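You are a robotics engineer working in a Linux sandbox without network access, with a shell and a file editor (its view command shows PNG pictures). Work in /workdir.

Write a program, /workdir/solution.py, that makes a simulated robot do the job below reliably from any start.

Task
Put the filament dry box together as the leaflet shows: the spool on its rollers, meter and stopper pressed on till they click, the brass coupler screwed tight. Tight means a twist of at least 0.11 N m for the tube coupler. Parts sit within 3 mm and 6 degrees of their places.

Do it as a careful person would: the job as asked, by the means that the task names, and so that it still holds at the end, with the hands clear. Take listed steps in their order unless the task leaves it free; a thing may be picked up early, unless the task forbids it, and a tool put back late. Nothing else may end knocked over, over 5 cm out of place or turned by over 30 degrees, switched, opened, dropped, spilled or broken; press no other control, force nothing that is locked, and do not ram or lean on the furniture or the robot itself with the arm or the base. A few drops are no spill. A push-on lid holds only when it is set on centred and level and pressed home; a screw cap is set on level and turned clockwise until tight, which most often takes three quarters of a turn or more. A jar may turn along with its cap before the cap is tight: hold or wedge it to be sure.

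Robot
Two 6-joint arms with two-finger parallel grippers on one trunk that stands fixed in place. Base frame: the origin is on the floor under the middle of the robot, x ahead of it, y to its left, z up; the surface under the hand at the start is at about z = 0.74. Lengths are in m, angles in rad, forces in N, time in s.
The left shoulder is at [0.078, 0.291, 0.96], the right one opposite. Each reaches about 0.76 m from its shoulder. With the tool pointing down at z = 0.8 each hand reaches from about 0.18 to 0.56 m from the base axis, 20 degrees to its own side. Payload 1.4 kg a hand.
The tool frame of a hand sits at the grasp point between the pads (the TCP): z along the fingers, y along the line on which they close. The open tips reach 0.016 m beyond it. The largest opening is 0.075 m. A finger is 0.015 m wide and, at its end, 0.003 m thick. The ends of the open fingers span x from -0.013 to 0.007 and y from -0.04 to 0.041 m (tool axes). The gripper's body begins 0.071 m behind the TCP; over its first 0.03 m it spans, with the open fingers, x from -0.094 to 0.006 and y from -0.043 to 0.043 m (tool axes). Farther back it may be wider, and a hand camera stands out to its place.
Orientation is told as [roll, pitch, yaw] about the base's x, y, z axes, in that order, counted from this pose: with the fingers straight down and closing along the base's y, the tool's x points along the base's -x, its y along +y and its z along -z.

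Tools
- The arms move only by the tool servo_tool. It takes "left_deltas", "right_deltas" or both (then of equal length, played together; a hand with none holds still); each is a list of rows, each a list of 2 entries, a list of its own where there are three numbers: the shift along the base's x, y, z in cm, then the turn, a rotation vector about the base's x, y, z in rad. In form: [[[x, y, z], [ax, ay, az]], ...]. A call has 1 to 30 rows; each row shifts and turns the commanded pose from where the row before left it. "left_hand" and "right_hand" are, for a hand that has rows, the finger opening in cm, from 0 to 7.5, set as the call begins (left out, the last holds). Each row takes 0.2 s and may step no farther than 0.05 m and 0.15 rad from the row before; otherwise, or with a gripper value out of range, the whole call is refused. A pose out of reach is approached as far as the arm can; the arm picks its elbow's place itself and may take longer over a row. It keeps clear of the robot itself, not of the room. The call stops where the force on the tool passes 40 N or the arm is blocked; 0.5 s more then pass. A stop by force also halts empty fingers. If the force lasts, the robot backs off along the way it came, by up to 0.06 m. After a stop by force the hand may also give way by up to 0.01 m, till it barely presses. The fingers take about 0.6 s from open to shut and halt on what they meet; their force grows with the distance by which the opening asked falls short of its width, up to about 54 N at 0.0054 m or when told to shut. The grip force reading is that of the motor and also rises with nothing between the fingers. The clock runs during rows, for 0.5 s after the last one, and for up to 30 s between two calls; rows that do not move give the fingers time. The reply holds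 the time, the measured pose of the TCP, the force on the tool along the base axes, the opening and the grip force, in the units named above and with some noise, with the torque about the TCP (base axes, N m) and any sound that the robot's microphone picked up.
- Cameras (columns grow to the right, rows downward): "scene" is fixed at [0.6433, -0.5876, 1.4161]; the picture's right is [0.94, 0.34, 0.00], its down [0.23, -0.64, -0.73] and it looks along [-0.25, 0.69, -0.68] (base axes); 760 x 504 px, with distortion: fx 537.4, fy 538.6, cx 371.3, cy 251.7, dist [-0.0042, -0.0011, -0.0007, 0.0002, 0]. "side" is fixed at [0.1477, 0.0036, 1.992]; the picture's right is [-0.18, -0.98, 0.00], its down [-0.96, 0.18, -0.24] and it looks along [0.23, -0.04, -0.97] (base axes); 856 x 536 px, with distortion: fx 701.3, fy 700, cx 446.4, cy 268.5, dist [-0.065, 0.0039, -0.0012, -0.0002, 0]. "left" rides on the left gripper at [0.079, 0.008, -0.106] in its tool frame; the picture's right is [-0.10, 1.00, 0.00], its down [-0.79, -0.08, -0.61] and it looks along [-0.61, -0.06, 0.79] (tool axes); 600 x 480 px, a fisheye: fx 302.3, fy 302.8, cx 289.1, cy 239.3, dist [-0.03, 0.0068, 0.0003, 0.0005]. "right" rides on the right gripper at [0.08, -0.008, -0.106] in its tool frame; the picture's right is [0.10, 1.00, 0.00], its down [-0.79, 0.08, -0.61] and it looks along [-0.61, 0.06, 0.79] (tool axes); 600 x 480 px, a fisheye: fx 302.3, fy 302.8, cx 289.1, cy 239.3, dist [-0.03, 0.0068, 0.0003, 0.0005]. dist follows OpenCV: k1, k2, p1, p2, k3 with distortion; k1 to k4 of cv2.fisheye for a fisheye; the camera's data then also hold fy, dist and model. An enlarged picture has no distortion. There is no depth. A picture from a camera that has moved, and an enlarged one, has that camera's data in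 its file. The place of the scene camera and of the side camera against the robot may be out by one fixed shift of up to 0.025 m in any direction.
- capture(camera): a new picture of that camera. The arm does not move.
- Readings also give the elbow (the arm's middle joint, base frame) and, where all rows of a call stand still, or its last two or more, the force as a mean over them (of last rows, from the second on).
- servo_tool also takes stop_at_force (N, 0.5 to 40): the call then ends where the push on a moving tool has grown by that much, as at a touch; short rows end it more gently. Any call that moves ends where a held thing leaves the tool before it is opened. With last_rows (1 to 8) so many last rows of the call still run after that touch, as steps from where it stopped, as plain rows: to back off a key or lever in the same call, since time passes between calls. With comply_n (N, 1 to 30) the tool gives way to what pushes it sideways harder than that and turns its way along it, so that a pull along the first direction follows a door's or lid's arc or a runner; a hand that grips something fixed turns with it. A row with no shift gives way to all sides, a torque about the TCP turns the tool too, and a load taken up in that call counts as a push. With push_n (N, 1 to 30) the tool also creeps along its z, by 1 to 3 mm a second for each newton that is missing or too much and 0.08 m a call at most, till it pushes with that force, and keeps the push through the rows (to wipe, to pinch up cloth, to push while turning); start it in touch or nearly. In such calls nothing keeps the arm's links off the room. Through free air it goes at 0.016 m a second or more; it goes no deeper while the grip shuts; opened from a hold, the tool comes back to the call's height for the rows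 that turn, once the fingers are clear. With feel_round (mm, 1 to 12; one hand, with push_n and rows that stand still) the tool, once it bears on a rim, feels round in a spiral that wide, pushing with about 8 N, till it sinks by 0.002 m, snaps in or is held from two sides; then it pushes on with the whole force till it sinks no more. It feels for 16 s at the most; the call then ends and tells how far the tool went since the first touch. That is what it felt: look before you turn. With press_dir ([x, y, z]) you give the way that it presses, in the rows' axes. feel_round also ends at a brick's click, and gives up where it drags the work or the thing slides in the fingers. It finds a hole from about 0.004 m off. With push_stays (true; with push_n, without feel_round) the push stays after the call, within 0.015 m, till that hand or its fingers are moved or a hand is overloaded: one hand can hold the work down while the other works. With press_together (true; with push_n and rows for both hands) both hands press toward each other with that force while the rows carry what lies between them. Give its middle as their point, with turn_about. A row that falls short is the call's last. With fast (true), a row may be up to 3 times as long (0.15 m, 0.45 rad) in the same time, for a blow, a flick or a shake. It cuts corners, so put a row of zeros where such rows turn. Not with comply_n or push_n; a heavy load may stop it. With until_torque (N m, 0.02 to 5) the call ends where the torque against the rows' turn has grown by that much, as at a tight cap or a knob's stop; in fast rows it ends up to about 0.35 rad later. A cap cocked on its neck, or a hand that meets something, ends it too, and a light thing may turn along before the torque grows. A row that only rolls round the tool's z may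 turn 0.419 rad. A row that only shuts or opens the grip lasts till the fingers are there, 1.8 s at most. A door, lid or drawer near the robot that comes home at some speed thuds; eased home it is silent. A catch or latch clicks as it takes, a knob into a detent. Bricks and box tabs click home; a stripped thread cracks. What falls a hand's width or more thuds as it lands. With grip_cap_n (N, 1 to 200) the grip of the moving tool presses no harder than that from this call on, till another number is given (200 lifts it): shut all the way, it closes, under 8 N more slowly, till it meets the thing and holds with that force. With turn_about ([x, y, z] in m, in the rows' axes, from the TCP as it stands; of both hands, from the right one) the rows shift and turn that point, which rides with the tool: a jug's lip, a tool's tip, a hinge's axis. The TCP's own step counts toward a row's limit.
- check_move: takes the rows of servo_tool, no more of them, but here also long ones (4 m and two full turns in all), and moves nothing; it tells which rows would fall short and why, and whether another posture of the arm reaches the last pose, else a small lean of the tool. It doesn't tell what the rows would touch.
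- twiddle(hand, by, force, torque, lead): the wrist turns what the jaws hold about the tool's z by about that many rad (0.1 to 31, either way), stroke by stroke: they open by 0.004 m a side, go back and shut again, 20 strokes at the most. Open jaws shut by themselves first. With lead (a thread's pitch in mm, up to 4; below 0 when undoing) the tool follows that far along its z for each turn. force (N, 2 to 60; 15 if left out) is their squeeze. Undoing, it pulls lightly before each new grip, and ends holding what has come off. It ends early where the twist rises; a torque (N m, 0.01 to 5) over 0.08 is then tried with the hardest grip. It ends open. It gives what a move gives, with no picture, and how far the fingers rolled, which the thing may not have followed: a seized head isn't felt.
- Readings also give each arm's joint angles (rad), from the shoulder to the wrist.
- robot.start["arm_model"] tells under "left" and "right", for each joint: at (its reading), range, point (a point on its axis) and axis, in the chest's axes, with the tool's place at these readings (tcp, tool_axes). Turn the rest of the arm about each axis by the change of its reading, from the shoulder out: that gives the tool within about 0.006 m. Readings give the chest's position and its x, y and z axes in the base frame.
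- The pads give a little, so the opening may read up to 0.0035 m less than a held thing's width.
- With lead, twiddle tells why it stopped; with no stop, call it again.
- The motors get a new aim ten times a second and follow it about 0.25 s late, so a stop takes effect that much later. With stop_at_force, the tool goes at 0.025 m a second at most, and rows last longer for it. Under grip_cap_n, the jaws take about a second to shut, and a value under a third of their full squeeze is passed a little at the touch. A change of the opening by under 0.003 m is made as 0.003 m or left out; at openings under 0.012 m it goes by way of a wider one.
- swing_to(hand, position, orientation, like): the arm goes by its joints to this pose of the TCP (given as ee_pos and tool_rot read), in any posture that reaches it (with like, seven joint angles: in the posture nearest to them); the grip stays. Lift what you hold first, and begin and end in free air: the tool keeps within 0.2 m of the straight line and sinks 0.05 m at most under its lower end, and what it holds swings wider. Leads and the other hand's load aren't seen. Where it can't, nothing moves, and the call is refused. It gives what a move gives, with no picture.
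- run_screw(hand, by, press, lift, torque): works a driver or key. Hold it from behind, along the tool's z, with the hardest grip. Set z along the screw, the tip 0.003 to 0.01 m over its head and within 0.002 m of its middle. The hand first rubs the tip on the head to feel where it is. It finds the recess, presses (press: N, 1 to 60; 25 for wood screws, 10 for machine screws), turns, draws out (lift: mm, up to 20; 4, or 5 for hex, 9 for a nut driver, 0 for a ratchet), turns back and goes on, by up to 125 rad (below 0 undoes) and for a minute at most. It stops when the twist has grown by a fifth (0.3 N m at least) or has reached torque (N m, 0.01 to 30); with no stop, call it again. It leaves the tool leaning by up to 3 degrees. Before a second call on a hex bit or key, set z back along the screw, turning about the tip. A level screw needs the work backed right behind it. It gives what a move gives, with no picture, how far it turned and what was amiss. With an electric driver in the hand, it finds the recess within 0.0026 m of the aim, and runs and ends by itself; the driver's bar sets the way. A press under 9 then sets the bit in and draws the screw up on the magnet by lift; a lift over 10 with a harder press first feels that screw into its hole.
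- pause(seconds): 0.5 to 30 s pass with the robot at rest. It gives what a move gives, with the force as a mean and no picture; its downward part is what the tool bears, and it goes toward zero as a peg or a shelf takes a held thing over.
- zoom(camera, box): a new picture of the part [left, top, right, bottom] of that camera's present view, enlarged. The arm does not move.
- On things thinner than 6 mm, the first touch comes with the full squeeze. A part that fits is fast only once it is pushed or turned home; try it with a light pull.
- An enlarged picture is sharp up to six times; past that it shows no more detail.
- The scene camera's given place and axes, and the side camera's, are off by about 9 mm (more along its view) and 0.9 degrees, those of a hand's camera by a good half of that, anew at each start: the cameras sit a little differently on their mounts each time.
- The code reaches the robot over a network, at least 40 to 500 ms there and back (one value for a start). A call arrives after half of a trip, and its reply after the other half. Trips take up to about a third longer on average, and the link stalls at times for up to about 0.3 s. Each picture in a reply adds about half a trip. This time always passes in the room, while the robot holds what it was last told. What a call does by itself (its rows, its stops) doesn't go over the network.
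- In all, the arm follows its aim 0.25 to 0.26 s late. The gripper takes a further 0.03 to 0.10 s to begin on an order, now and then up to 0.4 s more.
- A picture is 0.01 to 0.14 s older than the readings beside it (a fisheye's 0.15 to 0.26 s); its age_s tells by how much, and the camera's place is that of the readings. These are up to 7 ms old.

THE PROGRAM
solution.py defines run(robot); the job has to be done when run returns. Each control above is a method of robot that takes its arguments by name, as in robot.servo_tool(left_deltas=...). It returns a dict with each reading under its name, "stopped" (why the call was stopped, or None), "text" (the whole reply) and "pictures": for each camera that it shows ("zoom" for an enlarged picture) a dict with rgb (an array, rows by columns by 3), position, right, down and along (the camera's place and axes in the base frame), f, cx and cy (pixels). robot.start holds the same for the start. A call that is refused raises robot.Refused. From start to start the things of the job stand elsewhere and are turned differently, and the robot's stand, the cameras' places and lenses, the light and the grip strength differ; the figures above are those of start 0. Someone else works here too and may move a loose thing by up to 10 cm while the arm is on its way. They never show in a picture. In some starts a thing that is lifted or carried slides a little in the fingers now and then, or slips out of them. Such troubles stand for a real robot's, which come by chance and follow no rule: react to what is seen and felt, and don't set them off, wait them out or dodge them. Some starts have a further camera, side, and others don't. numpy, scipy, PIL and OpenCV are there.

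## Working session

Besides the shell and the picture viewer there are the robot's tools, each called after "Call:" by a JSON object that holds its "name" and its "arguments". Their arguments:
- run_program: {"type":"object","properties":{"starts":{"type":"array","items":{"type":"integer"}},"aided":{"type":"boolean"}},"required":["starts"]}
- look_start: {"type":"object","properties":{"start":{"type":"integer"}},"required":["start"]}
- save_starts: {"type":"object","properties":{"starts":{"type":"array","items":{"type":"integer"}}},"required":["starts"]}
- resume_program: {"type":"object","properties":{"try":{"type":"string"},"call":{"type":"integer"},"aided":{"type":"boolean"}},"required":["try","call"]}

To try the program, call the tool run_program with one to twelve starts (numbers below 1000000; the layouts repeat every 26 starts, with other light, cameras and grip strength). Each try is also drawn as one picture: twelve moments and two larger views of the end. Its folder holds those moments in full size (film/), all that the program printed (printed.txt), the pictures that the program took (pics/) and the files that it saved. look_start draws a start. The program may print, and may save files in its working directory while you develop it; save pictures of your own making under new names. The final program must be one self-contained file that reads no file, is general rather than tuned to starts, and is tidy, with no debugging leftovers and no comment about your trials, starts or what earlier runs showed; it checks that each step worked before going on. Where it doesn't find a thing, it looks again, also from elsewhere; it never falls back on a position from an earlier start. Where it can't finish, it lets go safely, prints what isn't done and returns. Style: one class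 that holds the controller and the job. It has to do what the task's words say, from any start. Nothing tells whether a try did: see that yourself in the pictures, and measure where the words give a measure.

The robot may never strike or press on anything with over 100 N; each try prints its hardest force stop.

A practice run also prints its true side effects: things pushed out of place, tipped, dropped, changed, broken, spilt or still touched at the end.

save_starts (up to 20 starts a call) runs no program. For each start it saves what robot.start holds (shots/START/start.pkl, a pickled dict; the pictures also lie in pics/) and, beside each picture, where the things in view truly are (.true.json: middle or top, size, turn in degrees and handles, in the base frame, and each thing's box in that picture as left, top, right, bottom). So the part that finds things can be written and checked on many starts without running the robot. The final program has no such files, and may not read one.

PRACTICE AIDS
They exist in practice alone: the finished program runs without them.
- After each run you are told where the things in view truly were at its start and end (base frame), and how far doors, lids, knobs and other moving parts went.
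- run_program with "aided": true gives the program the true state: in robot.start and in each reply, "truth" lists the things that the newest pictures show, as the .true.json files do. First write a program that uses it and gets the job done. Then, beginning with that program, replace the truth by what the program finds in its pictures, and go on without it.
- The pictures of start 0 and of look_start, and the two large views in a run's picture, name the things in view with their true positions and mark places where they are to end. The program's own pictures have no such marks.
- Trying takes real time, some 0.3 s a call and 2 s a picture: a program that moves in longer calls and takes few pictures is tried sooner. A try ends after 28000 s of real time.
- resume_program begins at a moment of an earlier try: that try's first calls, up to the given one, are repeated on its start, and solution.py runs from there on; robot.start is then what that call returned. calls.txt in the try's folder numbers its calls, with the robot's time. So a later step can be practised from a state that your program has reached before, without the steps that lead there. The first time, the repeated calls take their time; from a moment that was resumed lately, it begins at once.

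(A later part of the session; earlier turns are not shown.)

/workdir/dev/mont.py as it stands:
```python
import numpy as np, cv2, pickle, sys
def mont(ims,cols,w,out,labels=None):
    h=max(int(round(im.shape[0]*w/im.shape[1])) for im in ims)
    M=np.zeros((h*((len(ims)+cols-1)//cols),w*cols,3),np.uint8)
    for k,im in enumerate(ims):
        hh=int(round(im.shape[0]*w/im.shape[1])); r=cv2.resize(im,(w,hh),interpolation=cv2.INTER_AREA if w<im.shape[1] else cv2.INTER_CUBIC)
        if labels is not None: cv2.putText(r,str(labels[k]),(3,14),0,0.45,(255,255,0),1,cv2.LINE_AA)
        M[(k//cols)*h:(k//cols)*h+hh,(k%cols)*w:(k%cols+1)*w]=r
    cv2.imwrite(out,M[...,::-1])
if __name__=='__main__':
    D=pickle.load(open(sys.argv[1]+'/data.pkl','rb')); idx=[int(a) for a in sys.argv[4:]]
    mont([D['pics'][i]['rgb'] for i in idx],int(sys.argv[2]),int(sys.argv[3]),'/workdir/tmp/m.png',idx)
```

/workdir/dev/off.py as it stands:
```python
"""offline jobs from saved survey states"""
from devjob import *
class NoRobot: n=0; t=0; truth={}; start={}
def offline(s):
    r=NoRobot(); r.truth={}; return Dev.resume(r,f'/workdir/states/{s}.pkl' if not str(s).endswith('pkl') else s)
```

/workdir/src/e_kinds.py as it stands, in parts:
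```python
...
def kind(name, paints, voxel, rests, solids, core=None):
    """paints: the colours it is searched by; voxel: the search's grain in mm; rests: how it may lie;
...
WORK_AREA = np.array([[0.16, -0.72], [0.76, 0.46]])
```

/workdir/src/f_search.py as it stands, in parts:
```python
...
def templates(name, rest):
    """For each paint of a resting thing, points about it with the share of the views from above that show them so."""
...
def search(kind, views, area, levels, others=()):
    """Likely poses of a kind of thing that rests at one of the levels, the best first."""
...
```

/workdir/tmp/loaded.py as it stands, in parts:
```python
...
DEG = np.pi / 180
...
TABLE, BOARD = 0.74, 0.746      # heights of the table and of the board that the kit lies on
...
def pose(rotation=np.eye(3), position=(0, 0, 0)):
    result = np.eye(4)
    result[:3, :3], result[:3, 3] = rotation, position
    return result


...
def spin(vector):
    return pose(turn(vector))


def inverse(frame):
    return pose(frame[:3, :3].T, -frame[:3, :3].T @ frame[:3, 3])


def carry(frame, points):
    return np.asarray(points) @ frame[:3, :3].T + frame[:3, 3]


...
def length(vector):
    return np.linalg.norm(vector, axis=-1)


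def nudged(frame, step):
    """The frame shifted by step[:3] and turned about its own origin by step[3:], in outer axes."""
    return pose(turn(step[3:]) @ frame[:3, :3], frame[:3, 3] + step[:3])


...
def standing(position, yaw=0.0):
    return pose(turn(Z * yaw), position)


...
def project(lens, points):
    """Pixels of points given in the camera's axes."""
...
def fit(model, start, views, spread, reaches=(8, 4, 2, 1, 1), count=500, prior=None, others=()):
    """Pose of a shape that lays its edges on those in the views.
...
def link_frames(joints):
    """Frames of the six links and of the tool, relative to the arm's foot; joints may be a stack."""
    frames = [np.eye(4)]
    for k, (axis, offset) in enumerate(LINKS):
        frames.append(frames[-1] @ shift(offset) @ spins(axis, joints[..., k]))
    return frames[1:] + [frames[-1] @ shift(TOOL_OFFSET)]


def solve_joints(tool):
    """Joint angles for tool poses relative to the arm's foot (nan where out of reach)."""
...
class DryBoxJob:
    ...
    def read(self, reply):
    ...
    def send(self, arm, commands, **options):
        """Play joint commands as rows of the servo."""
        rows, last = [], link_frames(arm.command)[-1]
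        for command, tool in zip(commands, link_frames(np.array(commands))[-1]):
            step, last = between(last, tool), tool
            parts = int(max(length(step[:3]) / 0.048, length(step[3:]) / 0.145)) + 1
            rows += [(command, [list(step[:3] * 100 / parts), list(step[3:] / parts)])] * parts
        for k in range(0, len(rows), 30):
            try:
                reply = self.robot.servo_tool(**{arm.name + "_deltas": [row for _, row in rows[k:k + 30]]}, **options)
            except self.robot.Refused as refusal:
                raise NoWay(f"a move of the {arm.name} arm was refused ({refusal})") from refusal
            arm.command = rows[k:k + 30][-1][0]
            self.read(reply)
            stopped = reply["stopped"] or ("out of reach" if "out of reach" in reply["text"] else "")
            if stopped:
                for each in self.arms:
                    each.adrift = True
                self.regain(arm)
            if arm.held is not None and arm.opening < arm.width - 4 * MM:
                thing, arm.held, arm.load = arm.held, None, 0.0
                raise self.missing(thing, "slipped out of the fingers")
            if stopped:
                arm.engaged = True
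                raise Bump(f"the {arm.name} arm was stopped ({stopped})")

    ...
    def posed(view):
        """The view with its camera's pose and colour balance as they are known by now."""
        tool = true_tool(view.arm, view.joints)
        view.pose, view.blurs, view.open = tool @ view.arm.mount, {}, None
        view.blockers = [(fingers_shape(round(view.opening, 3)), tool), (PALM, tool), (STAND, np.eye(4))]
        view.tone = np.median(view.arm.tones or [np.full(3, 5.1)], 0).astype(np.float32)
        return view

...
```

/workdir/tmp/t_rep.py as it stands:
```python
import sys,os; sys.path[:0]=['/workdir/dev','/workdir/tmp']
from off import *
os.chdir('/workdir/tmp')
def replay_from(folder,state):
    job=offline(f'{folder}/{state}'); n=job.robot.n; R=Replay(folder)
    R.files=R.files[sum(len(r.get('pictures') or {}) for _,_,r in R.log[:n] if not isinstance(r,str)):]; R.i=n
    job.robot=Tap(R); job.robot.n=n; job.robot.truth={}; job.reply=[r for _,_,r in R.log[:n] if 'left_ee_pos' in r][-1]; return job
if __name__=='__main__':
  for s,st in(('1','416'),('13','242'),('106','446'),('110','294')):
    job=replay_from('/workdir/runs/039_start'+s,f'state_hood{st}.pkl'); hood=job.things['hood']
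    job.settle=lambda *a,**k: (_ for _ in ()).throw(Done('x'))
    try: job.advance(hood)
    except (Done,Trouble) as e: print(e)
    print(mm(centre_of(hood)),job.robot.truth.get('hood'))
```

```bash
cd /workdir; cat src/b_fit.py; cat dev/harness.py
```

```text
# ---------------------------------------------------------------- colours

# Each paint as ranges of log(red / green), log(blue / green) and log(brightness / the wood's).
PAINTS = {
    "teal": ((-9, -0.30), (-0.35, 0.17), (-9, 9)),
    "green": ((-9, -0.08), (-0.4, 0.1), (-9, 9)),      # teal, also through the hood's clear wall
    "red": ((0.6, 9), (-0.6, 0.4), (-9, 9)),
    "blue": ((-9, -0.04), (0.08, 9), (-9, 9)),
    "purple": ((0.12, 9), (0.05, 9), (-9, 9)),
    "brass": ((-9, 0.75), (-9, -0.48), (-9, 9)),
    "white": ((-0.05, 0.17), (-0.24, 0.1), (-1.7, 9)),
    "grey": ((-0.06, 0.2), (-0.3, 0.08), (-3, 0.25)),
    "granule": ((0.18, 0.6), (-0.8, -0.24), (-1.9, 0.1)),
    "black": ((-0.2, 0.42), (-0.6, 0.2), (-9, -0.8)),
    "display": ((-0.12, 0.09), (-0.33, -0.08), (-1.3, 9)),
    "card": ((0.18, 0.45), (-0.55, -0.2), (-1.7, 0.1)),
    "finger": ((-0.2, 0.2), (-0.33, 0.2), (-9, -0.35)),
    "paper": ((-0.05, 0.16), (-0.22, 0.1), (-0.6, 9)),
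    "pale": ((0.08, 0.225), (-0.46, -0.22), (-0.5, 9)),
    "any": ((-9, 9), (-9, 9), (-9, 9)),
    "lit brass": ((-0.1, 0.75), (-9, -0.52), (-9, 9)),
    "lit white": ((-0.05, 0.15), (-0.13, 0.1), (0.03, 9)),
    "lit grey": ((-0.06, 0.15), (-0.125, 0.08), (-0.7, 0.2)),
    "lit granule": ((0.18, 0.6), (-0.8, -0.24), (-1.3, 0.1)),
    "lit card": ((0.18, 0.45), (-0.55, -0.2), (-1.2, 0.1)),
    "lit display": ((-0.12, 0.08), (-0.3, -0.08), (-0.6, 9)),
}
PAINT_NAMES = list(PAINTS)
PAINT_RANGES = np.array(list(PAINTS.values()), np.float32)
WOOD_CHROMA = np.array([0.17, -0.31])


def wood_tone(rgb):
    """Log colour of the table's wood in a picture: the white balance and brightness reference."""
    tones = np.log(rgb[::4, ::4].reshape(-1, 3) + 4.0)
    red, blue = tones[:, 0] - tones[:, 1], tones[:, 2] - tones[:, 1]
    wood = tones[(red > 0.03) & (red < 0.36) & (blue < -0.14) & (blue > -0.55)]
    if len(wood) < 300:
        return None
    wood = wood[wood[:, 1] >= np.median(wood[:, 1])]
    green = np.median(wood[:, 1])
    red, blue = np.median(wood[:, [0, 2]] - wood[:, [1]], 0) - WOOD_CHROMA
    return np.array([green + red, green, green + blue], np.float32)


def likeness(tones, paint):
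    """How well balanced log colours match a paint (an index into PAINTS), from 0 to 1."""
    features = np.stack([tones[..., 0] - tones[..., 1], tones[..., 2] - tones[..., 1], tones[..., 1]], -1)
    ranges = PAINT_RANGES[paint]
    inside = np.minimum(features - ranges[..., 0], ranges[..., 1] - features) / np.float32([0.06, 0.06, 0.3])
    return np.clip(0.5 + inside, 0, 1).min(-1)


def blurred(view, sigma):
    sigma = 0.7 * 1.5 ** max(0, round(np.log(sigma / 0.7) / np.log(1.5)))
    if sigma not in view.blurs:
        view.blurs[sigma] = cv2.GaussianBlur(view.rgb.astype(np.float32), (0, 0), sigma)
    return view.blurs[sigma]


def brightness(view, frame, patches):
    """How bright a view shows each of some patches, given as points in a frame."""
    pixels = project(view.lens, carry(inverse(view.pose) @ frame, patches))
    return cv2.remap(view.rgb, pixels.astype(np.float32), None, cv2.INTER_LINEAR).mean((1, 2)) + 1


# ---------------------------------------------------------------- shapes

def block(x, y, z):
    return np.array(list(itertools.product(x, y, z)), float)


def lathe(profile, centre=(0, 0), sides=36):
    """Corner points of a body of revolution about z, from (radius, height) pairs."""
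    angles = np.arange(sides) * 2 * np.pi / sides
    return np.array([[centre[0] + r * np.cos(a), centre[1] + r * np.sin(a), z] for r, z in profile for a in angles])


def slab(half_x, half_y, corner, heights):
    """Corner points of a plate with rounded corners."""
    angles = np.linspace(0, np.pi / 2, 6)
    return np.array([[sx * (half_x - corner * (1 - np.cos(a))), sy * (half_y - corner * (1 - np.sin(a))), z]
                     for sx in (-1, 1) for sy in (-1, 1) for a in angles for z in heights])


def shape(*solids):
    """A union of convex solids, each given as (paint, corner points in mm), with its edges."""
    corners, ends, sides, planes, paints = [], [], [], [], []
    for paint, points in solids:
        hull = ConvexHull(points * MM)
        _, first, face = np.unique(np.round(hull.equations, 6) + 0.0, axis=0, return_index=True, return_inverse=True)
        face = face.ravel()
        for i, k in itertools.product(range(len(face)), range(3)):
            j = hull.neighbors[i, k]
            if face[i] < face[j]:
                ends.append(np.delete(hull.simplices[i], k) + sum(map(len, corners)))
                sides.append(hull.equations[[i, j], :3])
        corners.append(points * MM)
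        planes.append(hull.equations[first])
        paints.append(PAINT_NAMES.index(paint))
    corners, sides = np.concatenate(corners), np.array(sides)
    low, high = corners.min(0), corners.max(0)
    return Record(corners=corners, ends=np.array(ends), sides=sides, planes=planes, paints=paints, low=low, high=high,
                  sharp=(sides[:, 0] * sides[:, 1]).sum(1) < np.cos(24 * DEG), centre=(low + high) / 2)


def cast(model, origin, directions):
    """Distance, paint and normal of what rays meet first on a shape (inf and -1 for a miss)."""
    count = len(directions)
    nearest, paints, normals = np.full(count, np.inf), np.full(count, -1), np.zeros((count, 3))
    for planes, paint in zip(model.planes, model.paints):
        slope = directions @ planes[:, :3].T
        slope[np.abs(slope) < 1e-9] = 1e-9
        reach = -(planes[:, :3] @ origin + planes[:, 3]) / slope
        entries = np.where(slope < 0, reach, -np.inf)
        face = entries.argmax(1)
        entry = entries[np.arange(count), face]
        hit = (entry > 0) & (entry < np.minimum(np.where(slope > 0, reach, np.inf).min(1), nearest))
        nearest[hit], paints[hit], normals[hit] = entry[hit], paint, planes[face[hit], :3]
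    return nearest, paints, normals


def first_hits(eye, rays, others):
    """Distance along each ray to the nearest of the (shape, pose) pairs."""
    depths = np.full(len(rays), np.inf)
    for model, frame in others:
        middle, radius = carry(frame, model.centre) - eye, length(model.high - model.low) / 2
        near = np.flatnonzero(rays @ middle > np.sqrt(max(middle @ middle - radius ** 2, 0)) - (length(middle) < radius))
        if len(near):
            depths[near] = np.minimum(depths[near], cast(model, carry(inverse(frame), eye), rays[near] @ frame[:3, :3])[0])
    return depths


def hidden(eye, points, others):
    """Which points lie behind, or just in front of, one of the (shape, pose) pairs."""
    return first_hits(eye, unit(points - eye), others) < length(points - eye) + MM


def in_picture(view, points, border=3):
    local = carry(inverse(view.pose), points)
    pixels = project(view.lens, local)
    height, width = view.rgb.shape[:2]
    inside = (local[:, 2] > 0.02) & (pixels > border).all(1) & (pixels < [width - border, height - border]).all(1)
    if view.lens.get("model") == "fisheye":
        inside &= unit(local)[:, 2] > np.cos(60 * DEG)
    return inside


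def visible_edges(model, frame, view, grain, count, others=()):
    """Points along the edges of a shape that a view should show, with the paints on their two sides."""
    eye = carry(inverse(frame), view.pose[:3, 3])
    start, end = model.corners[model.ends[:, 0]], model.corners[model.ends[:, 1]]
    facing = ((eye - start)[:, None] * model.sides).sum(2) > 0
    chosen = np.flatnonzero((facing[:, 0] != facing[:, 1]) | (facing[:, 0] & model.sharp))
    spans = length(np.cross(end - start, unit(start - eye)))[chosen]
    marks = (np.arange(count) + 0.5) / count * spans.sum()
    slot = np.searchsorted(np.cumsum(spans), marks)
    edge, share = chosen[slot], (1 - (np.cumsum(spans)[slot] - marks) / spans[slot])[:, None]
    points = start[edge] * (1 - share) + end[edge] * share
    along = unit(end - start)[edge]
    across = unit(np.cross(along, points - eye))
    rays = unit(np.concatenate([points - grain * across, points + grain * across, points]) - eye)
    depth, paint, normal = (a.reshape(3, count, *a.shape[1:]) for a in cast(model, eye, rays))
    keep = (depth[2] > length(points - eye) - 0.4 * MM) & in_picture(view, carry(frame, points))
    keep &= (paint[0] != paint[1]) | ((paint[0] >= 0) & ((normal[0] * normal[1]).sum(1) < np.cos(30 * DEG)))
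    for side in (-1, 1):
        rest = np.flatnonzero(keep)
        beside = carry(frame, points[rest] + side * (grain + MM) * across[rest])
        keep[rest] = ~hidden(view.pose[:3, 3], beside, [*view.blockers, *others])
    rise = (normal[1] - normal[0]) @ frame[2, :3]
    return Record(points=points[keep], along=along[keep], across=across[keep], paint=paint[:2, keep], rise=rise[keep],
                  edge=edge[keep], share=share[keep])


def match_edges(edges, frame, view, reach):
    """For each edge point, the offset across the edge (pixels) of the best matching edge in the picture."""
    to_lens = inverse(view.pose) @ frame
    pixels = project(view.lens, carry(to_lens, edges.points))
    along = unit(project(view.lens, carry(to_lens, edges.points + 1e-4 * edges.along)) - pixels)
    sideways = (project(view.lens, carry(to_lens, edges.points + 1e-4 * edges.across)) - pixels) / 1e-4
    normal = unit(sideways - along * (sideways * along).sum(1, keepdims=True))
    scale = np.median((sideways * normal).sum(1))
    step = max(0.8, reach * scale / 10)
    taps = np.arange(-13, 14) * step
    grid = (pixels[:, None, None] + taps[None, :, None, None] * normal[:, None, None]
            + np.array([-1.5, 0, 1.5])[None, None, :, None] * step * along[:, None, None])
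    grid = grid.reshape(len(pixels), -1, 2).astype(np.float32)
    strip = cv2.remap(blurred(view, 0.8 * step), grid, None, cv2.INTER_LINEAR, borderMode=cv2.BORDER_REPLICATE)
    strip = strip.reshape(len(pixels), len(taps), 3, 3).mean(2)
    tones = np.log(strip + 4) - view.tone
    slope = strip[:, 2:] - strip[:, :-2]
    steep = length(slope)
    contrast = steep[:, 2:-2] / (length(strip[:, 3:-3]) + 30)
    score = contrast ** 2 / (contrast ** 2 + 0.05 ** 2)
    score *= (steep[:, 2:-2] >= steep[:, 1:-3]) & (steep[:, 2:-2] > steep[:, 3:-1])
    flanks = (tones[:, 1:-5], tones[:, 5:-1])
    for side in (0, 1):
        own, other = edges.paint[side][:, None], edges.paint[1 - side][:, None]
        score *= np.where(own >= 0, 0.1 + 0.9 * likeness(flanks[side], own), 1 - 0.7 * likeness(flanks[side], other))
    matt_crease = ((edges.paint[0] == edges.paint[1]) & (edges.paint[0] != PAINT_NAMES.index("brass")))[:, None]
    score *= np.where(matt_crease & (edges.rise[:, None] * np.sign(slope[:, 2:-2, 1]) < -0.25), 0.15, 1)
    best = (score * np.exp(-0.5 * (taps[3:-3] / max(reach * scale * 0.7, 2)) ** 2)).argmax(1)
    rows = np.arange(len(best))
    before, peak, after = (steep[rows, best + k] for k in (1, 2, 3))
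    offset = taps[best + 3] + step * np.clip(0.5 * (before - after) / np.minimum(before - 2 * peak + after, -1e-6), -1, 1)
    return Record(pixels=pixels + offset[:, None] * normal, normal=normal, score=score[rows, best], scale=scale)


def edge_gaps(edges, matches, frame, view):
    """Distances (m, at the shape) between projected edge points and their matches."""
    pixels = project(view.lens, carry(inverse(view.pose) @ frame, edges.points))
    return ((matches.pixels - pixels) * matches.normal).sum(1) / matches.scale


def distinct_length(matches, hits, grain=1.5 * MM):
    """The length of the edges in a picture that were hit, each stretch of them counted once."""
    order = np.argsort(-hits)
    _, first = np.unique(np.round(matches.pixels[order] / matches.scale / grain), axis=0, return_index=True)
    return hits[order[first]].sum() * grain


def fit(model, start, views, spread, reaches=(8, 4, 2, 1, 1), count=500, prior=None, others=()):
    """Pose of a shape that lays its edges on those in the views.

    spread is the uncertainty of the prior pose (start, unless given) as six standard deviations or as a covariance;
    reaches are the search widths in mm. The result's support is the share of the expected edges that was found.
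    """
    prior = start if prior is None else prior
    spread = np.asarray(spread, float)
    stiffness = np.diag(spread ** -2) if spread.ndim == 1 else np.linalg.inv(spread)
    frame, found, normal = start, [], stiffness
    for reach in np.array(reaches) * MM:
        found, independent = [], 60 * min(1.0, MM / reach)
        for view in views:
            pixel = length(carry(frame, model.centre) - view.pose[:3, 3]) / view.lens["f"]
            edges = visible_edges(model, frame, view, max(1.3 * pixel, 0.12 * reach, 0.3 * MM), count, others)
            if len(edges.points) >= 8:
                found.append((edges, match_edges(edges, frame, view, reach), view, max(0.2 * reach, 0.5 * pixel)))
        for _ in range(4):
            normal, pull = stiffness.copy(), stiffness @ between(frame, prior)
            for edges, matches, view, sigma in found:
                gaps = edge_gaps(edges, matches, frame, view)
                slopes = np.stack([gaps - edge_gaps(edges, matches, nudged(frame, 1e-5 * e), view) for e in np.eye(6)], 1) / 1e-5
                weight = matches.score / (1 + (gaps / (1.5 * sigma)) ** 2) / sigma ** 2 * independent / count
                normal += slopes.T @ (slopes * weight[:, None])
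                pull += slopes.T @ (gaps * weight)
            frame = nudged(frame, np.linalg.solve(normal, pull))
    hits = [m.score * (np.abs(edge_gaps(e, m, frame, v)) < max(2 * sigma, 0.5 * MM)) for e, m, v, sigma in found]
    explained = sum(distinct_length(matches, each) for (_, matches, _, _), each in zip(found, hits))
    hits = np.concatenate(hits) if hits else np.zeros(0)
    return Record(pose=frame, support=hits.sum() / (len(hits) + 0.04 * count), seen=len(hits) / count, explained=explained)

"""dev harness: loads src/*.py, records replies, replays them"""
import sys,os,glob,pickle,time,traceback,shutil
os.environ.setdefault('OPENBLAS_NUM_THREADS','1')
sys.path.insert(0,'/workdir/dev')
SRC=os.environ.get('SRC','/workdir/src')
SOURCE=''.join(open(f).read() for f in sorted(glob.glob(SRC+'/[a-y]*.py')))
def load(text,name):
    open(name,'w').write(text); exec(compile(text,name,'exec'),globals())
load(SOURCE,os.path.abspath('loaded.py') if '/runs/' in os.getcwd() else '/workdir/tmp/loaded.py')
cv2.setNumThreads(1)
np.set_printoptions(suppress=True,precision=1,linewidth=170)
NAMES={'roller base':'base','clear hood':'hood','sample spool':'spool','spool roller':'roller','desiccant cartridge':'cartridge','humidity meter':'meter','outlet stopper':'stopper','tube coupler':'coupler','dry box leaflet':'leaflet','shirt basket':'basket'}
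class Tap:
    """wraps the robot; keeps replies (without pixels) and the newest truth"""
    def __init__(s,robot):
        s.r=robot; s.start=robot.start; s.Refused=robot.Refused; s.log=[]; s.truth={}; s.n=0; s.t=0; s.note(robot.start)
    def note(s,r):
        s.t=r.get('t',s.t); new={}
        for t in r.get('truth') or []:
            if t['name'] in NAMES: new.setdefault(NAMES[t['name']],[]).append(t)
        for k,v in new.items():
            if k in('roller','cartridge') and len(v)<2:
                v=v+sorted(s.truth.get(k,[]),key=lambda t:-length(np.subtract(t['centre'],v[0]['centre'])))[:1]
            s.truth[k]=v
    def __getattr__(s,name):
        def f(**k):
            s.n+=1
            try: r=getattr(s.r,name)(**k)
            except s.Refused as e: s.log.append((name,k,str(e))); raise
            c=dict(r)
            if 'pictures' in c: c['pictures']={a:{x:y for x,y in p.items() if x!='rgb'} for a,p in c['pictures'].items()}
            s.log.append((name,k,c)); s.note(r); return r
        return f
    def save(s): pickle.dump(dict(start=dict(s.start),log=s.log),open('tape.pkl','wb'))
class Done(BaseException): pass
class Replay:
    class Refused(Exception): pass
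    def __init__(s,folder,stop=10**9):
        d=pickle.load(open(folder+'/tape.pkl','rb')); s.start=d['start']; s.log=d['log']; s.i=0; s.folder=folder; s.stop=stop
        s.files=[f for f in sorted(glob.glob(folder+'/pics/*.png'),key=lambda f:int(os.path.basename(f).split('_')[0])) if not os.path.basename(f).startswith('000_')]
        s.files=s.files[-sum(len(r.get('pictures') or {}) for _,_,r in s.log if not isinstance(r,str)):]
    def __getattr__(s,name):
        def f(**k):
            if s.i>=min(len(s.log),s.stop): raise Done('end of tape')
            n,kk,r=s.log[s.i]; s.i+=1
            if n!=name: raise Done(f'diverged at {s.i}: {name} vs {n}')
            if isinstance(r,str): raise s.Refused(r)
            r=dict(r)
            if r.get('pictures'): r['pictures']={a:{**p,'rgb':cv2.imread(s.files.pop(0))[...,::-1].copy()} for a,p in r['pictures'].items()}
            return r
        return f
def centre_of(thing,frame=None):
    frame=thing.pose if frame is None else frame
    return carry(frame,thing.kind.shape.centre)
def overlay(view,items,k=1,crop=False):
    im=np.clip(view.rgb.astype(np.float32)*170/np.exp(view.tone[1]),0,255).astype(np.uint8)
    im=cv2.resize(im,None,fx=k,fy=k,interpolation=cv2.INTER_CUBIC); allp=[]
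    for n,(model,frame) in enumerate(items):
        pixel=length(carry(frame,model.centre)-view.pose[:3,3])/view.lens['f']
        e=visible_edges(model,frame,view,max(.3*MM,pixel*.5),int(np.clip(length(model.high-model.low)/pixel*k*1.2,60,900)),[it for j,it in enumerate(items) if j!=n])
        px=(project(view.lens,carry(inverse(view.pose)@frame,e.points))+.5)*k-.5; allp.append(px)
        for x,y in px: cv2.circle(im,(int(x*16),int(y*16)),16,(255,0,255),-1,cv2.LINE_AA,4)
    if crop and sum(map(len,allp))>5:
        a=np.concatenate(allp); c=(a.min(0)+a.max(0))/2; h=int((a.max(0)-a.min(0)).max()*.6+12)
        im=cv2.getRectSubPix(im,(2*h,2*h),(float(int(c[0]))+.5,float(int(c[1]))+.5))
    return im
from mont import mont
```

```bash
cd /workdir; for s in 5 9 3; do echo "=== $s"; grep -nE "DROP car|FIND car|found|Trying|MOVED" runs/041_start$s/log.txt | cut -c1-200 | sed -n '1,40p' | grep -A12 "DROP cartridge 2" | head -14; done; cat dev/pm.py
```

```text
=== 5
158:[253 524s] DROP cartridge 2 [522.   4. 824.]
159:Trying again: the cartridge 2 was let fall.
161:[254 525s] FIND cartridge 2 [522.1   4.2 823.7]
169:Trying again: the cartridge 2 was not found.
171:[297 672s] FIND cartridge 2 [522.1   4.2 823.7]
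179:Trying again: the cartridge 2 was not found.
181:[342 848s] FIND cartridge 2 [522.1   4.2 823.7]
190:Trying again: the cartridge 2 was not found.
192:[387 1022s] FIND cartridge 2 [522.1   4.2 823.7]
201:Trying again: the cartridge 2 was not found.
203:[429 1188s] FIND cartridge 2 [522.1   4.2 823.7]
214:[472 1351s]   found [ 271.  -372.1  879.6] z-axis [0.08, 0.01, 1.0] [([0.378, 0.017, 0.783], 0), ([0.51, -0.05, 0.771], 90)]
217:Trying again: the cartridge 2 is not where it was.
=== 9
=== 3
213:[333 794s] DROP cartridge 2 [555.  93. 869.]
214:Trying again: the cartridge 2 was let fall.
216:[334 795s] FIND cartridge 2 [554.8  92.7 869.2]
227:Trying again: the cartridge 2 was not found.
229:[376 922s] FIND cartridge 2 [554.8  92.7 869.2]
239:Trying again: the cartridge 2 was not found.
241:[420 1092s] FIND cartridge 2 [554.8  92.7 869.2]
247:[431 1150s]   found [464.6  78.7 764.5] z-axis [0.04, 1.0, 0.06] [([0.426, 0.073, 0.783], 0), ([0.478, 0.069, 0.765], 90)]
249:Trying again: the cartridge 2 can't be grasped as it seems to lie.
251:[431 1150s] FIND cartridge 2 [464.6  78.7 764.5]
262:Trying again: the cartridge 2 was not found.
264:[473 1295s] FIND cartridge 2 [464.6  78.7 764.5]
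273:[482 1347s]   found [467.2  78.1 765.9] z-axis [0.04, 1.0, 0.03] [([0.426, 0.073, 0.783], 0), ([0.478, 0.069, 0.765], 90)]
"""montage of a run's own pictures: pm.py folder first last [cols w] [zoom]"""
import sys,glob,os; sys.path.insert(0,'/workdir/dev')
from mont import mont
import cv2
a,b=map(int,sys.argv[2:4]); F=[f for f in sorted(glob.glob(sys.argv[1]+'/pics/*.png'),key=lambda f:int(os.path.basename(f).split('_')[0])) if a<=int(os.path.basename(f).split('_')[0])<=b and (len(sys.argv)<7 or sys.argv[6] in f)]
mont([cv2.imread(f)[...,::-1] for f in F],int(sys.argv[4]),int(sys.argv[5]),'/workdir/tmp/m.png',[os.path.basename(f)[:-4] for f in F])
```

```bash
cd /workdir; sed -n 158,170p runs/041_start5/log.txt | cut -c1-200; grep -nE "DROP|FIND|found|Trying|MOVED|STRAY" runs/041_start9/log.txt | cut -c1-200 | head -40; cat > tmp/t_find.py <<'E'
from t_rep import *
def views_of(run,state,upto=99):
    """replays a search, returns job and the views it took"""
    job=replay_from('/workdir/runs/'+run,state); got=[]
    R=job.robot.r; last=None
    for _ in range(60):
        if R.i>=len(R.log): break
        n,k,r=R.log[R.i]
        if n=='zoom': break
        rep=getattr(job.robot,n)(**k)
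        if n=='capture':
            arm=[a for a in job.arms if a.name==k['camera']][0]; p=rep['pictures'][arm.name]
            got.append(job.posed(Record(rgb=p['rgb'],lens=arm.lens,arm=arm,joints=arm.joints,opening=arm.opening)))
            if len(got)>=upto: break
        elif n=='servo_tool':
            arm=[a for a in job.arms if a.name+'_deltas' in k][0]; T=link_frames(arm.command)[-1]
            for d,w in k[arm.name+'_deltas']: T=nudged(T,np.r_[np.array(d)/100,w])
            arm.command=solve_joints(T); job.read(rep)
        else: job.read(rep)
    return job,got
if __name__=='__main__':
    job,V=views_of(sys.argv[1],sys.argv[2],int(sys.argv[3])); print(job.robot.truth.get(sys.argv[4]))
    c=np.array(job.robot.truth[sys.argv[4]][int(sys.argv[5])]['centre']); ims=[]
    for v in V:
        px=project(v.lens,carry(inverse(v.pose),c)); print(px)
        im=cv2.getRectSubPix(v.rgb,(160,160),(float(px[0]),float(px[1]))); ims.append(cv2.resize(im,None,fx=2.5,fy=2.5,interpolation=cv2.INTER_CUBIC))
    mont(ims,4,400,'/workdir/tmp/m.png')
E
cd tmp; python3 t_find.py 041_start5 state_find254.pkl 8 cartridge 1
```

```text
[253 524s] DROP cartridge 2 [522.   4. 824.]
Trying again: the cartridge 2 was let fall.
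[254 525s] checkpoint find254
[254 525s] FIND cartridge 2 [522.1   4.2 823.7]
    cand cartridge 1 levels 3s [(12, 44, [492, -126, 758]), (7, 37, [488, -130, 771]), (6, 36, [492, -122, 765])]
    cand cartridge 18 levels 8s [(12, 44, [492, -126, 758]), (12, 40, [402, -62, 866]), (11, 39, [459, -60, 866])]
    STRAY stopper 0.05 1.19
    cand cartridge 1 levels 4s [(8, 39, [490, -127, 759]), (7, 35, [489, -131, 772]), (6, 35, [486, -132, 758])]
    cand cartridge 18 levels 13s [(8, 39, [490, -127, 759]), (7, 35, [489, -131, 772]), (6, 35, [486, -132, 758])]
    cand cartridge 1 levels 6s [(8, 35, [477, -125, 765]), (8, 33, [488, -127, 773]), (5, 28, [478, -126, 758])]
    cand cartridge 18 levels 29s [(8, 35, [477, -125, 765]), (11, 35, [267, -260, 949]), (9, 34, [269, -285, 950])]
Trying again: the cartridge 2 was not found.
[297 672s] checkpoint find297
24:[50 160s]   MOVED roller to [ 449. -323.  750.] from [[434.0, -166.0, 759.0], [435.0, -318.0, 750.0]]
26:[53 166s] DROP roller 1 [ 474. -292.  795.]
27:Trying again: the roller 1 was let fall.
29:[54 168s] FIND roller 1 [ 474.5 -292.1  795.4]
30:    STRAY roller 2 0.14 1.88
31:    STRAY cartridge 1 0.17 0.11
37:[62 182s]   found [ 477.5 -285.8  755.7] z-axis [0.45, 0.89, 0.09] [([0.434, -0.166, 0.759], 4), ([0.473, -0.293, 0.753], 80)]
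67:[110 284s] DROP roller 2 [540. -95. 833.]
68:Trying again: the roller 2 was let fall.
70:[111 286s] FIND roller 2 [539.5 -94.8 832.8]
71:    STRAY spool 0.07 0.17
75:[119 301s]   found [536.1 -94.6 754.5] z-axis [1.0, 0.03, -0.01] [([0.535, -0.105, 0.757], 6), ([0.562, 0.004, 0.768], 108)]
105:[159 382s] DROP cartridge 1 [504. -64. 823.]
106:Trying again: the cartridge 1 was let fall.
108:[160 384s] FIND cartridge 1 [504.4 -63.9 822.9]
109:    STRAY hood 0.20 0.23
112:    STRAY hood 0.19 0.76
115:    STRAY hood 0.23 2.04
116:    STRAY spool 0.28 1.40
123:[203 516s]   found [648.  -56.2 795.8] z-axis [0.01, 0.02, 1.0] [([0.655, -0.076, 0.775], 0), ([0.431, -0.079, 0.771], 90)]
129:Trying again: the cartridge 1 was missed by the fingers.
131:[217 583s] FIND cartridge 1 [645.  -65.7 792.4]
132:    STRAY spool 0.17 0.30
135:    STRAY spool 0.23 1.43
136:    STRAY cartridge 2 0.26 2.53
142:[235 633s]   found [654.5 -64.  775.9] z-axis [-0.02, -0.02, 1.0] [([0.655, -0.076, 0.775], 0), ([0.431, -0.079, 0.771], 90)]
172:[286 776s] DROP hood [506. 232. 857.]
173:Trying again: the hood was let fall.
175:[287 777s] FIND hood [504.2 231.4 773.4]
176:    STRAY cartridge 2 0.02 0.66
180:[295 792s]   found [496.5 238.2 830.2] z-axis [0.01, -0.01, 1.0] [([0.5, 0.229, 0.829], 0)]
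183:Trying again: the cartridge 2 is not where it was.
185:[298 828s] FIND cartridge 2 [659.  -64.6 774. ]
190:    STRAY hood 0.26 1.29
191:    STRAY coupler 0.24 3.08
194:Trying again: the cartridge 2 was not found.
196:[343 984s] FIND cartridge 2 [659.  -64.6 774. ]
201:    STRAY hood 0.25 2.65
204:Trying again: the cartridge 2 was not found.
206:[389 1162s] FIND cartridge 2 [659.  -64.6 774. ]
[{'name': 'desiccant cartridge', 'centre': [0.378, 0.017, 0.783], 'size': [0.022, 0.05, 0.058], 'yaw': -168.0, 'tilt': 0, 'foot_top_z': [0.754, 0.812]}, {'name': 'desiccant cartridge', 'centre': [0.51, -0.05, 0.771], 'size': [0.022, 0.05, 0.058], 'yaw': 169.0, 'tilt': 90, 'foot_top_z': [0.746, 0.796]}]
[317.6 158.7]
[246.9 191.5]
[292.7 194.5]
[399.4  72.4]
[395.1 124.6]
[409.6 137.6]
[245.3 213.8]
[361.6 191.3]
```

View /workdir/tmp/m.png

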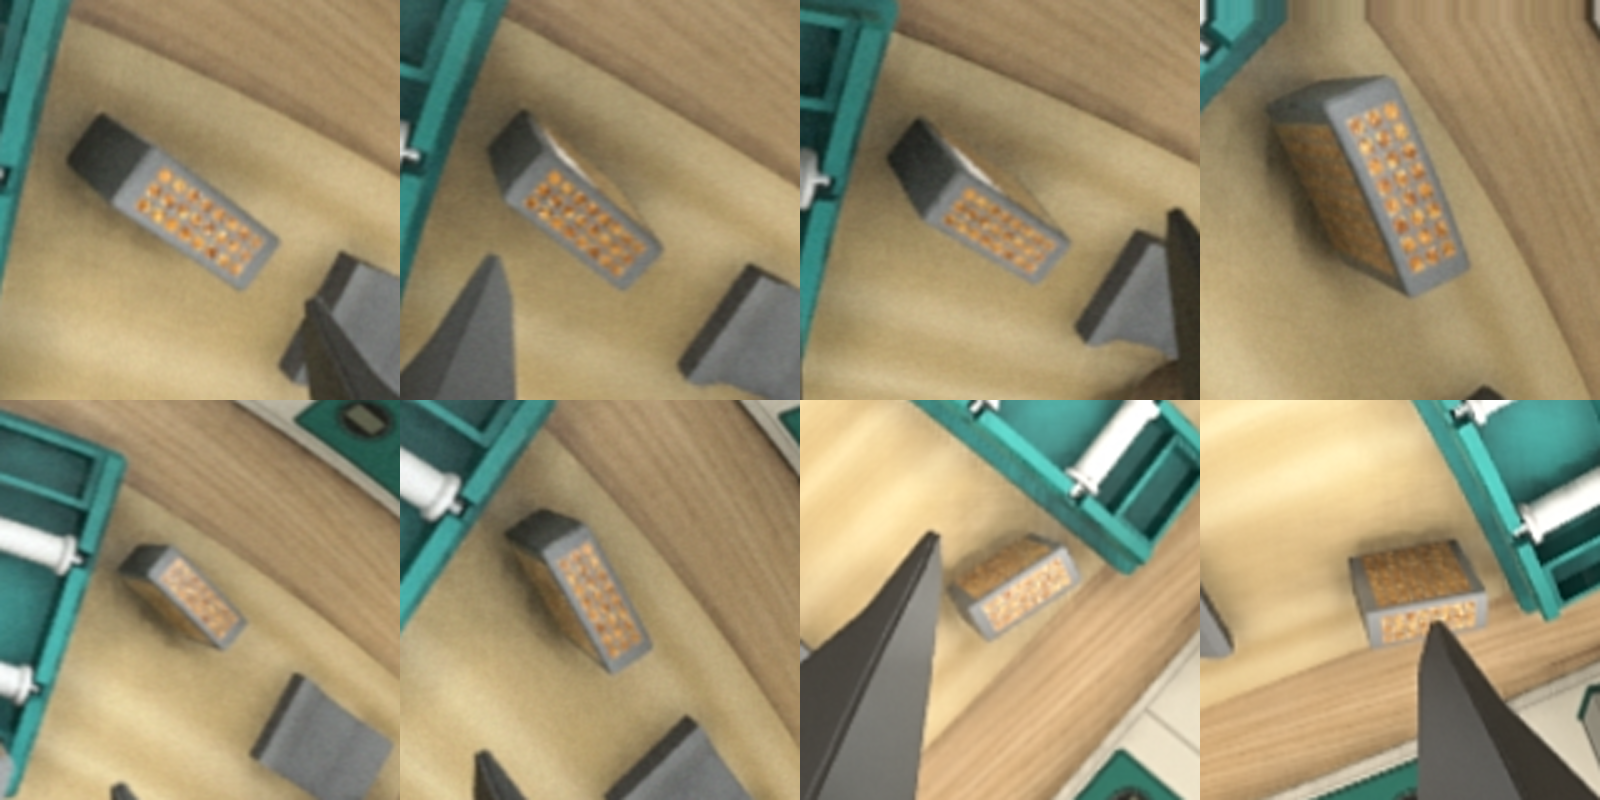

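```bash
cd /workdir/tmp; cat > t_f2.py <<'E'
from t_find import *
job,V=views_of('041_start5','state_find254.pkl',4)
th=job.things['cartridge 2']; kind=th.kind; c=np.array([0.51,-0.05,0.771])
known=[o for o in job.things.values() if o is not th]; others=[(o.kind.shape,o.pose) for o in known]
place=th.pose[:3,3]; area=np.clip([place[:2]-.14,place[:2]+.14],*WORK_AREA)
G=search(kind,V,area,[TABLE+.003],others)
for k,g in enumerate(G[:1500]):
    if k<8 or length(g.pose[:3,3]-c)<.012 and k<400: print(k,round(g.score,2),mm(g.pose[:3,3]),g.pose[2,:3].round(2),round(length(g.pose[:3,3]-c)*1000))
for yaw in(169,79):
    P=standing(c,yaw*DEG)@spin(X*np.pi/2); r=fit(kind.shape,P,V,np.array([.008]*3+[.12]*3),(10,6.4,4,3,2.5),160,others=others); print(yaw,r.support,mm(r.pose[:3,3]))
for rest in range(len(kind.rests)):
    print(rest,[(len(s),round(float(s.max()),2),int((s>.3*s.max()).sum())) for p,s in templates('cartridge',rest)[1]])
E
python3 t_f2.py | head -60
```

```text
0 0.64 [ 498.1 -123.8  772. ] [0. 0. 1.] 75
1 0.63 [ 494.1 -127.8  772. ] [0. 0. 1.] 79
2 0.6 [ 494.1 -123.8  772. ] [0. 0. 1.] 75
3 0.6 [ 498.1 -127.8  772. ] [0. 0. 1.] 79
4 0.59 [ 486.1 -131.8  772. ] [0. 0. 1.] 85
5 0.58 [ 490.1 -131.8  772. ] [0. 0. 1.] 84
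6 0.55 [ 486.1 -131.8  772. ] [0. 0. 1.] 85
7 0.55 [ 494.1 -127.8  772. ] [0. 0. 1.] 79
76 0.28 [506.1 -43.8 768. ] [0. 1. 0.] 8
169 0.4381035 [505.6 -41.1 769.2]
79 0.079573356 [517.8 -56.5 769.6]
0 [(130, 1.0, 50), (130, 0.79, 50)]
1 [(130, 1.0, 50), (130, 1.0, 50)]
2 [(130, 1.0, 50), (130, 0.86, 50)]
3 [(130, 1.0, 50), (130, 1.0, 50)]
4 [(130, 1.0, 50), (130, 1.0, 50)]
```

```bash
cd /workdir/tmp; ls ../runs/*/state_find*.pkl | wc -l; cat > t_f3.py <<'E'
import re,glob
# found lines against the truth
import numpy as np
for f in sorted(glob.glob('/workdir/runs/0[34][0-9]_start*/log.txt')):
    L=open(f).read().split('\n'); name=None; cands=[]
    for l in L:
        m=re.search(r'FIND ([a-z]+)',l)
        if m: name=m.group(1); cands=[]
        m=re.match(r'\s+cand (.+?) \d+ levels \d+s (.*)',l)
        if m and name and (name in m.group(1)): 
            c=eval(m.group(2)); cands.append(c[0] if c else None)
        m=re.search(r'found \[([^\]]+)\] z-axis (\[.*?\]) (.*)',l)
        if m and cands and cands[-1]:
            p=np.array(m.group(1).split(),float); T=eval(m.group(3))
            if T:
                e=min((np.linalg.norm(p-np.array(t[0])*1000),t[1]) for t in T)
                print(name,cands[-1][:2],len(cands),round(e[0]),e[1],f.split('/')[3][:3]+'/'+f.split('/')[3][9:])
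E
python3 t_f3.py | sort | awk '{k=$1; $1=""; a[k]=a[k] " |" $0} END{for(k in a) print k, a[k]}' | sed 's/, /,/g'
```

```text
109
base  | (16,50) 6 231 0 031/42 | (51,98) 1 10 0 036/4 | (57,103) 1 11 0 031/42
coupler  | (41,74) 1 16 19 034/39 | (48,80) 1 8 0 041/24 | (48,80) 1 9 90 041/24 | (64,91) 2 10 0 041/14 | (68,91) 2 13 0 031/51
cartridge  | (13,39) 6 337 0 041/3 | (14,39) 3 7 0 041/5 | (15,39) 5 788 0 041/3 | (16,39) 6 36 0 041/5 | (16,41) 5 12 0 041/9 | (18,42) 5 532 0 041/9 | (18,42) 6 30 0 041/9 | (25,61) 5 8 0 039/106 | (27,51) 5 9 90 041/14 | (32,55) 3 6 0 041/18 | (32,59) 1 5 0 041/24 | (34,61) 2 12 0 041/14 | (34,65) 1 15 90 041/23 | (36,62) 5 4 90 039/1 | (37,62) 1 7 64 034/60 | (38,62) 1 10 0 041/0 | (38,69) 1 6 91 041/18 | (40,70) 1 6 91 041/18 | (41,72) 1 5 91 041/18 | (41,72) 1 6 91 041/18 | (42,76) 1 11 0 041/24 | (43,65) 2 14 90 041/3 | (43,77) 1 8 0 030/19 | (44,71) 1 11 0 041/3 | (44,75) 1 6 91 041/18 | (46,75) 1 5 91 041/18 | (47,75) 1 6 91 041/18 | (48,68) 2 17 90 041/3 | (49,82) 1 6 91 041/18 | (50,73) 1 10 114 041/0 | (51,81) 1 5 91 041/18 | (8,39) 6 415 0 041/5
meter  | (33,63) 1 6 11 031/34 | (39,65) 1 8 11 031/34 | (39,74) 1 6 11 031/34 | (44,73) 1 7 11 031/34 | (48,83) 1 7 11 031/34 | (49,68) 1 12 164 041/0 | (53,97) 1 9 0 041/24 | (65,103) 1 7 23 041/8 | (65,107) 1 14 0 041/14
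stopper  | (41,83) 1 10 0 030/5 | (50,89) 1 16 90 032/49 | (52,93) 1 7 180 032/32 | (53,92) 1 13 0 030/5 | (55,93) 1 7 90 031/36 | (57,94) 1 9 0 030/5 | (58,83) 2 12 0 041/14 | (58,96) 1 7 90 031/36 | (60,103) 1 5 0 034/44 | (60,96) 1 14 90 031/46 | (61,101) 1 13 0 030/5 | (62,100) 1 9 90 031/36 | (65,105) 1 8 90 031/36 | (65,106) 1 11 0 041/0 | (67,107) 1 8 90 031/36 | (68,108) 1 7 90 031/36 | (69,108) 1 7 90 031/36 | (69,109) 1 8 90 031/36 | (71,97) 2 10 90 041/24 | (75,114) 1 6 90 032/62 | (75,114) 1 7 90 031/36
spool  | (33,48) 5 13 90 041/23 | (36,47) 5 5 84 041/3 | (47,79) 1 9 21 041/0 | (48,68) 1 5 89 041/24 | (48,84) 1 8 81 041/3 | (49,78) 1 7 5 041/14 | (52,71) 1 5 89 041/24
roller  | (17,43) 3 9 80 041/9 | (22,56) 2 24 12 036/55 | (31,70) 1 8 94 041/14 | (31,76) 1 9 5 032/26 | (37,80) 1 11 6 034/30 | (37,81) 1 15 12 031/46 | (38,59) 1 12 13 041/0 | (39,80) 1 8 169 032/32 | (40,76) 1 10 12 041/14 | (41,85) 1 11 6 041/9 | (42,75) 1 6 155 032/28 | (43,87) 1 5 11 041/3 | (45,87) 1 4 124 041/24 | (47,75) 1 6 100 041/24 | (49,72) 1 16 146 041/3 | (50,78) 1 10 34 041/5 | (50,78) 1 7 154 032/38 | (50,95) 1 6 29 034/55 | (51,86) 1 17 25 041/23 | (51,97) 1 11 70 041/0 | (52,86) 1 15 72 031/51 | (52,94) 1 12 11 041/18 | (55,87) 1 7 154 032/38 | (55,98) 1 7 83 032/29 | (57,87) 2 11 155 041/5 | (58,99) 1 11 10 041/18 | (58,99) 1 7 166 041/3 | (60,103) 1 10 8 041/18 | (60,89) 1 8 154 032/38 | (61,84) 1 19 144 041/23 | (63,95) 1 7 154 032/38 | (63,95) 1 7 154 032/38 | (65,89) 1 7 154 032/38 | (69,100) 1 7 154 032/38 | (70,101) 1 7 154 032/38 | (71,97) 1 7 154 032/38 | (71,98) 1 8 13 041/0
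hood  | (15,54) 5 12 124 039/1 | (16,56) 1 16 124 039/1 | (20,58) 1 40 125 039/1 | (23,55) 1 8 79 039/19 | (25,56) 4 4 119 039/1 | (27,57) 1 56 91 035/0 | (28,57) 1 15 89 039/22 | (29,61) 1 11 79 039/19 | (29,65) 1 9 79 039/19 | (30,58) 1 13 89 039/22 | (30,63) 1 34 110 036/55 | (30,66) 1 8 79 039/19 | (33,59) 1 11 90 039/106 | (35,62) 1 16 90 035/55 | (36,70) 3 13 110 036/55 | (37,62) 1 52 89 039/22 | (37,69) 1 10 79 039/19 | (38,70) 1 29 110 036/55 | (39,82) 1 9 0 032/32 | (40,72) 1 14 89 039/22 | (40,72) 2 12 0 034/30 | (40,73) 1 14 110 036/55 | (41,71) 3 15 90 035/55 | (41,74) 1 13 89 039/22 | (41,74) 1 15 110 036/55 | (42,77) 1 13 89 039/22 | (43,72) 2 10 0 030/5 | (44,75) 1 11 90 035/4 | (44,76) 1 13 89 039/22 | (44,80) 2 6 0 030/5 | (45,62) 3 8 72 041/14 | (45,77) 1 13 110 036/55 | (45,80) 1 10 79 039/19 | (45,80) 1 11 90 035/4 | (45,88) 1 7 9 039/0 | (46,80) 2 9 0 030/19 | (46,86) 1 9 0 041/24 | (47,82) 1 9 79 039/19 | (48,91) 1 6 0 037/43 | (48,93) 1 11 0 032/62 | (49,75) 1 15 90 035/55 | (49,81) 1 8 83 036/47 | (49,83) 1 13 110 036/55 | (49,86) 1 6 90 039/14 | (49,86) 2 8 0 030/5 | (50,72) 1 5 88 039/110 | (50,81) 1 14 110 036/55 | (50,83) 1 14 110 036/55 | (50,83) 1 9 90 035/4 | (50,85) 1 11 79 039/19 | (51,82) 1 12 90 035/4 | (51,84) 1 12 89 039/22 | (51,87) 2 9 0 030/5 | (52,85) 1 11 90 036/4 | (52,87) 1 8 83 036/47 | (52,97) 1 7 0 039/21 | (53,75) 1 9 90 039/14 | (53,90) 1 11 90 035/4 | (53,95) 1 10 0 041/9 | (54,89) 1 11 90 035/4 | (55,87) 3 11 90 035/4 | (55,89) 1 8 90 039/14 | (55,91) 1 9 83 036/47 | (56,78) 1 12 89 039/22 | (56,82) 1 16 90 039/13 | (57,82) 1 22 90 039/1 | (57,83) 1 9 90 039/14 | (57,88) 1 11 90 035/4 | (57,88) 1 8 83 036/47 | (57,90) 1 9 79 039/19 | (57,91) 1 7 90 039/14 | (58,87) 1 15 90 035/55 | (58,93) 1 8 83 036/47 | (59,92) 5 11 90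 036/4 | (59,94) 1 8 83 036/47 | (60,87) 1 8 90 039/14 | (60,95) 1 15 90 035/55 | (60,95) 1 15 90 035/55 | (60,95) 1 8 83 036/47 | (61,88) 1 8 83 036/47 | (62,95) 1 8 90 039/14 | (62,96) 3 8 90 035/47 | (63,82) 1 8 90 039/14 | (63,94) 1 6 90 039/14 | (63,97) 1 6 91 035/0 | (63,98) 1 11 90 035/4 | (64,100) 1 7 83 036/47 | (64,90) 1 14 90 035/55 | (64,91) 3 11 90 035/4 | (64,93) 1 7 91 035/0 | (65,101) 1 8 83 036/47 | (65,94) 1 7 91 035/0 | (65,95) 1 14 90 035/55 | (66,95) 5 7 91 035/0 | (68,96) 3 7 91 035/0 | (69,104) 1 15 90 035/55 | (70,104) 1 15 90 035/55 | (70,104) 1 7 90 036/0 | (70,97) 1 7 91 035/0 | (70,99) 3 8 90 041/0 | (71,105) 1 7 91 035/0 | (73,107) 1 7 91 035/0
```

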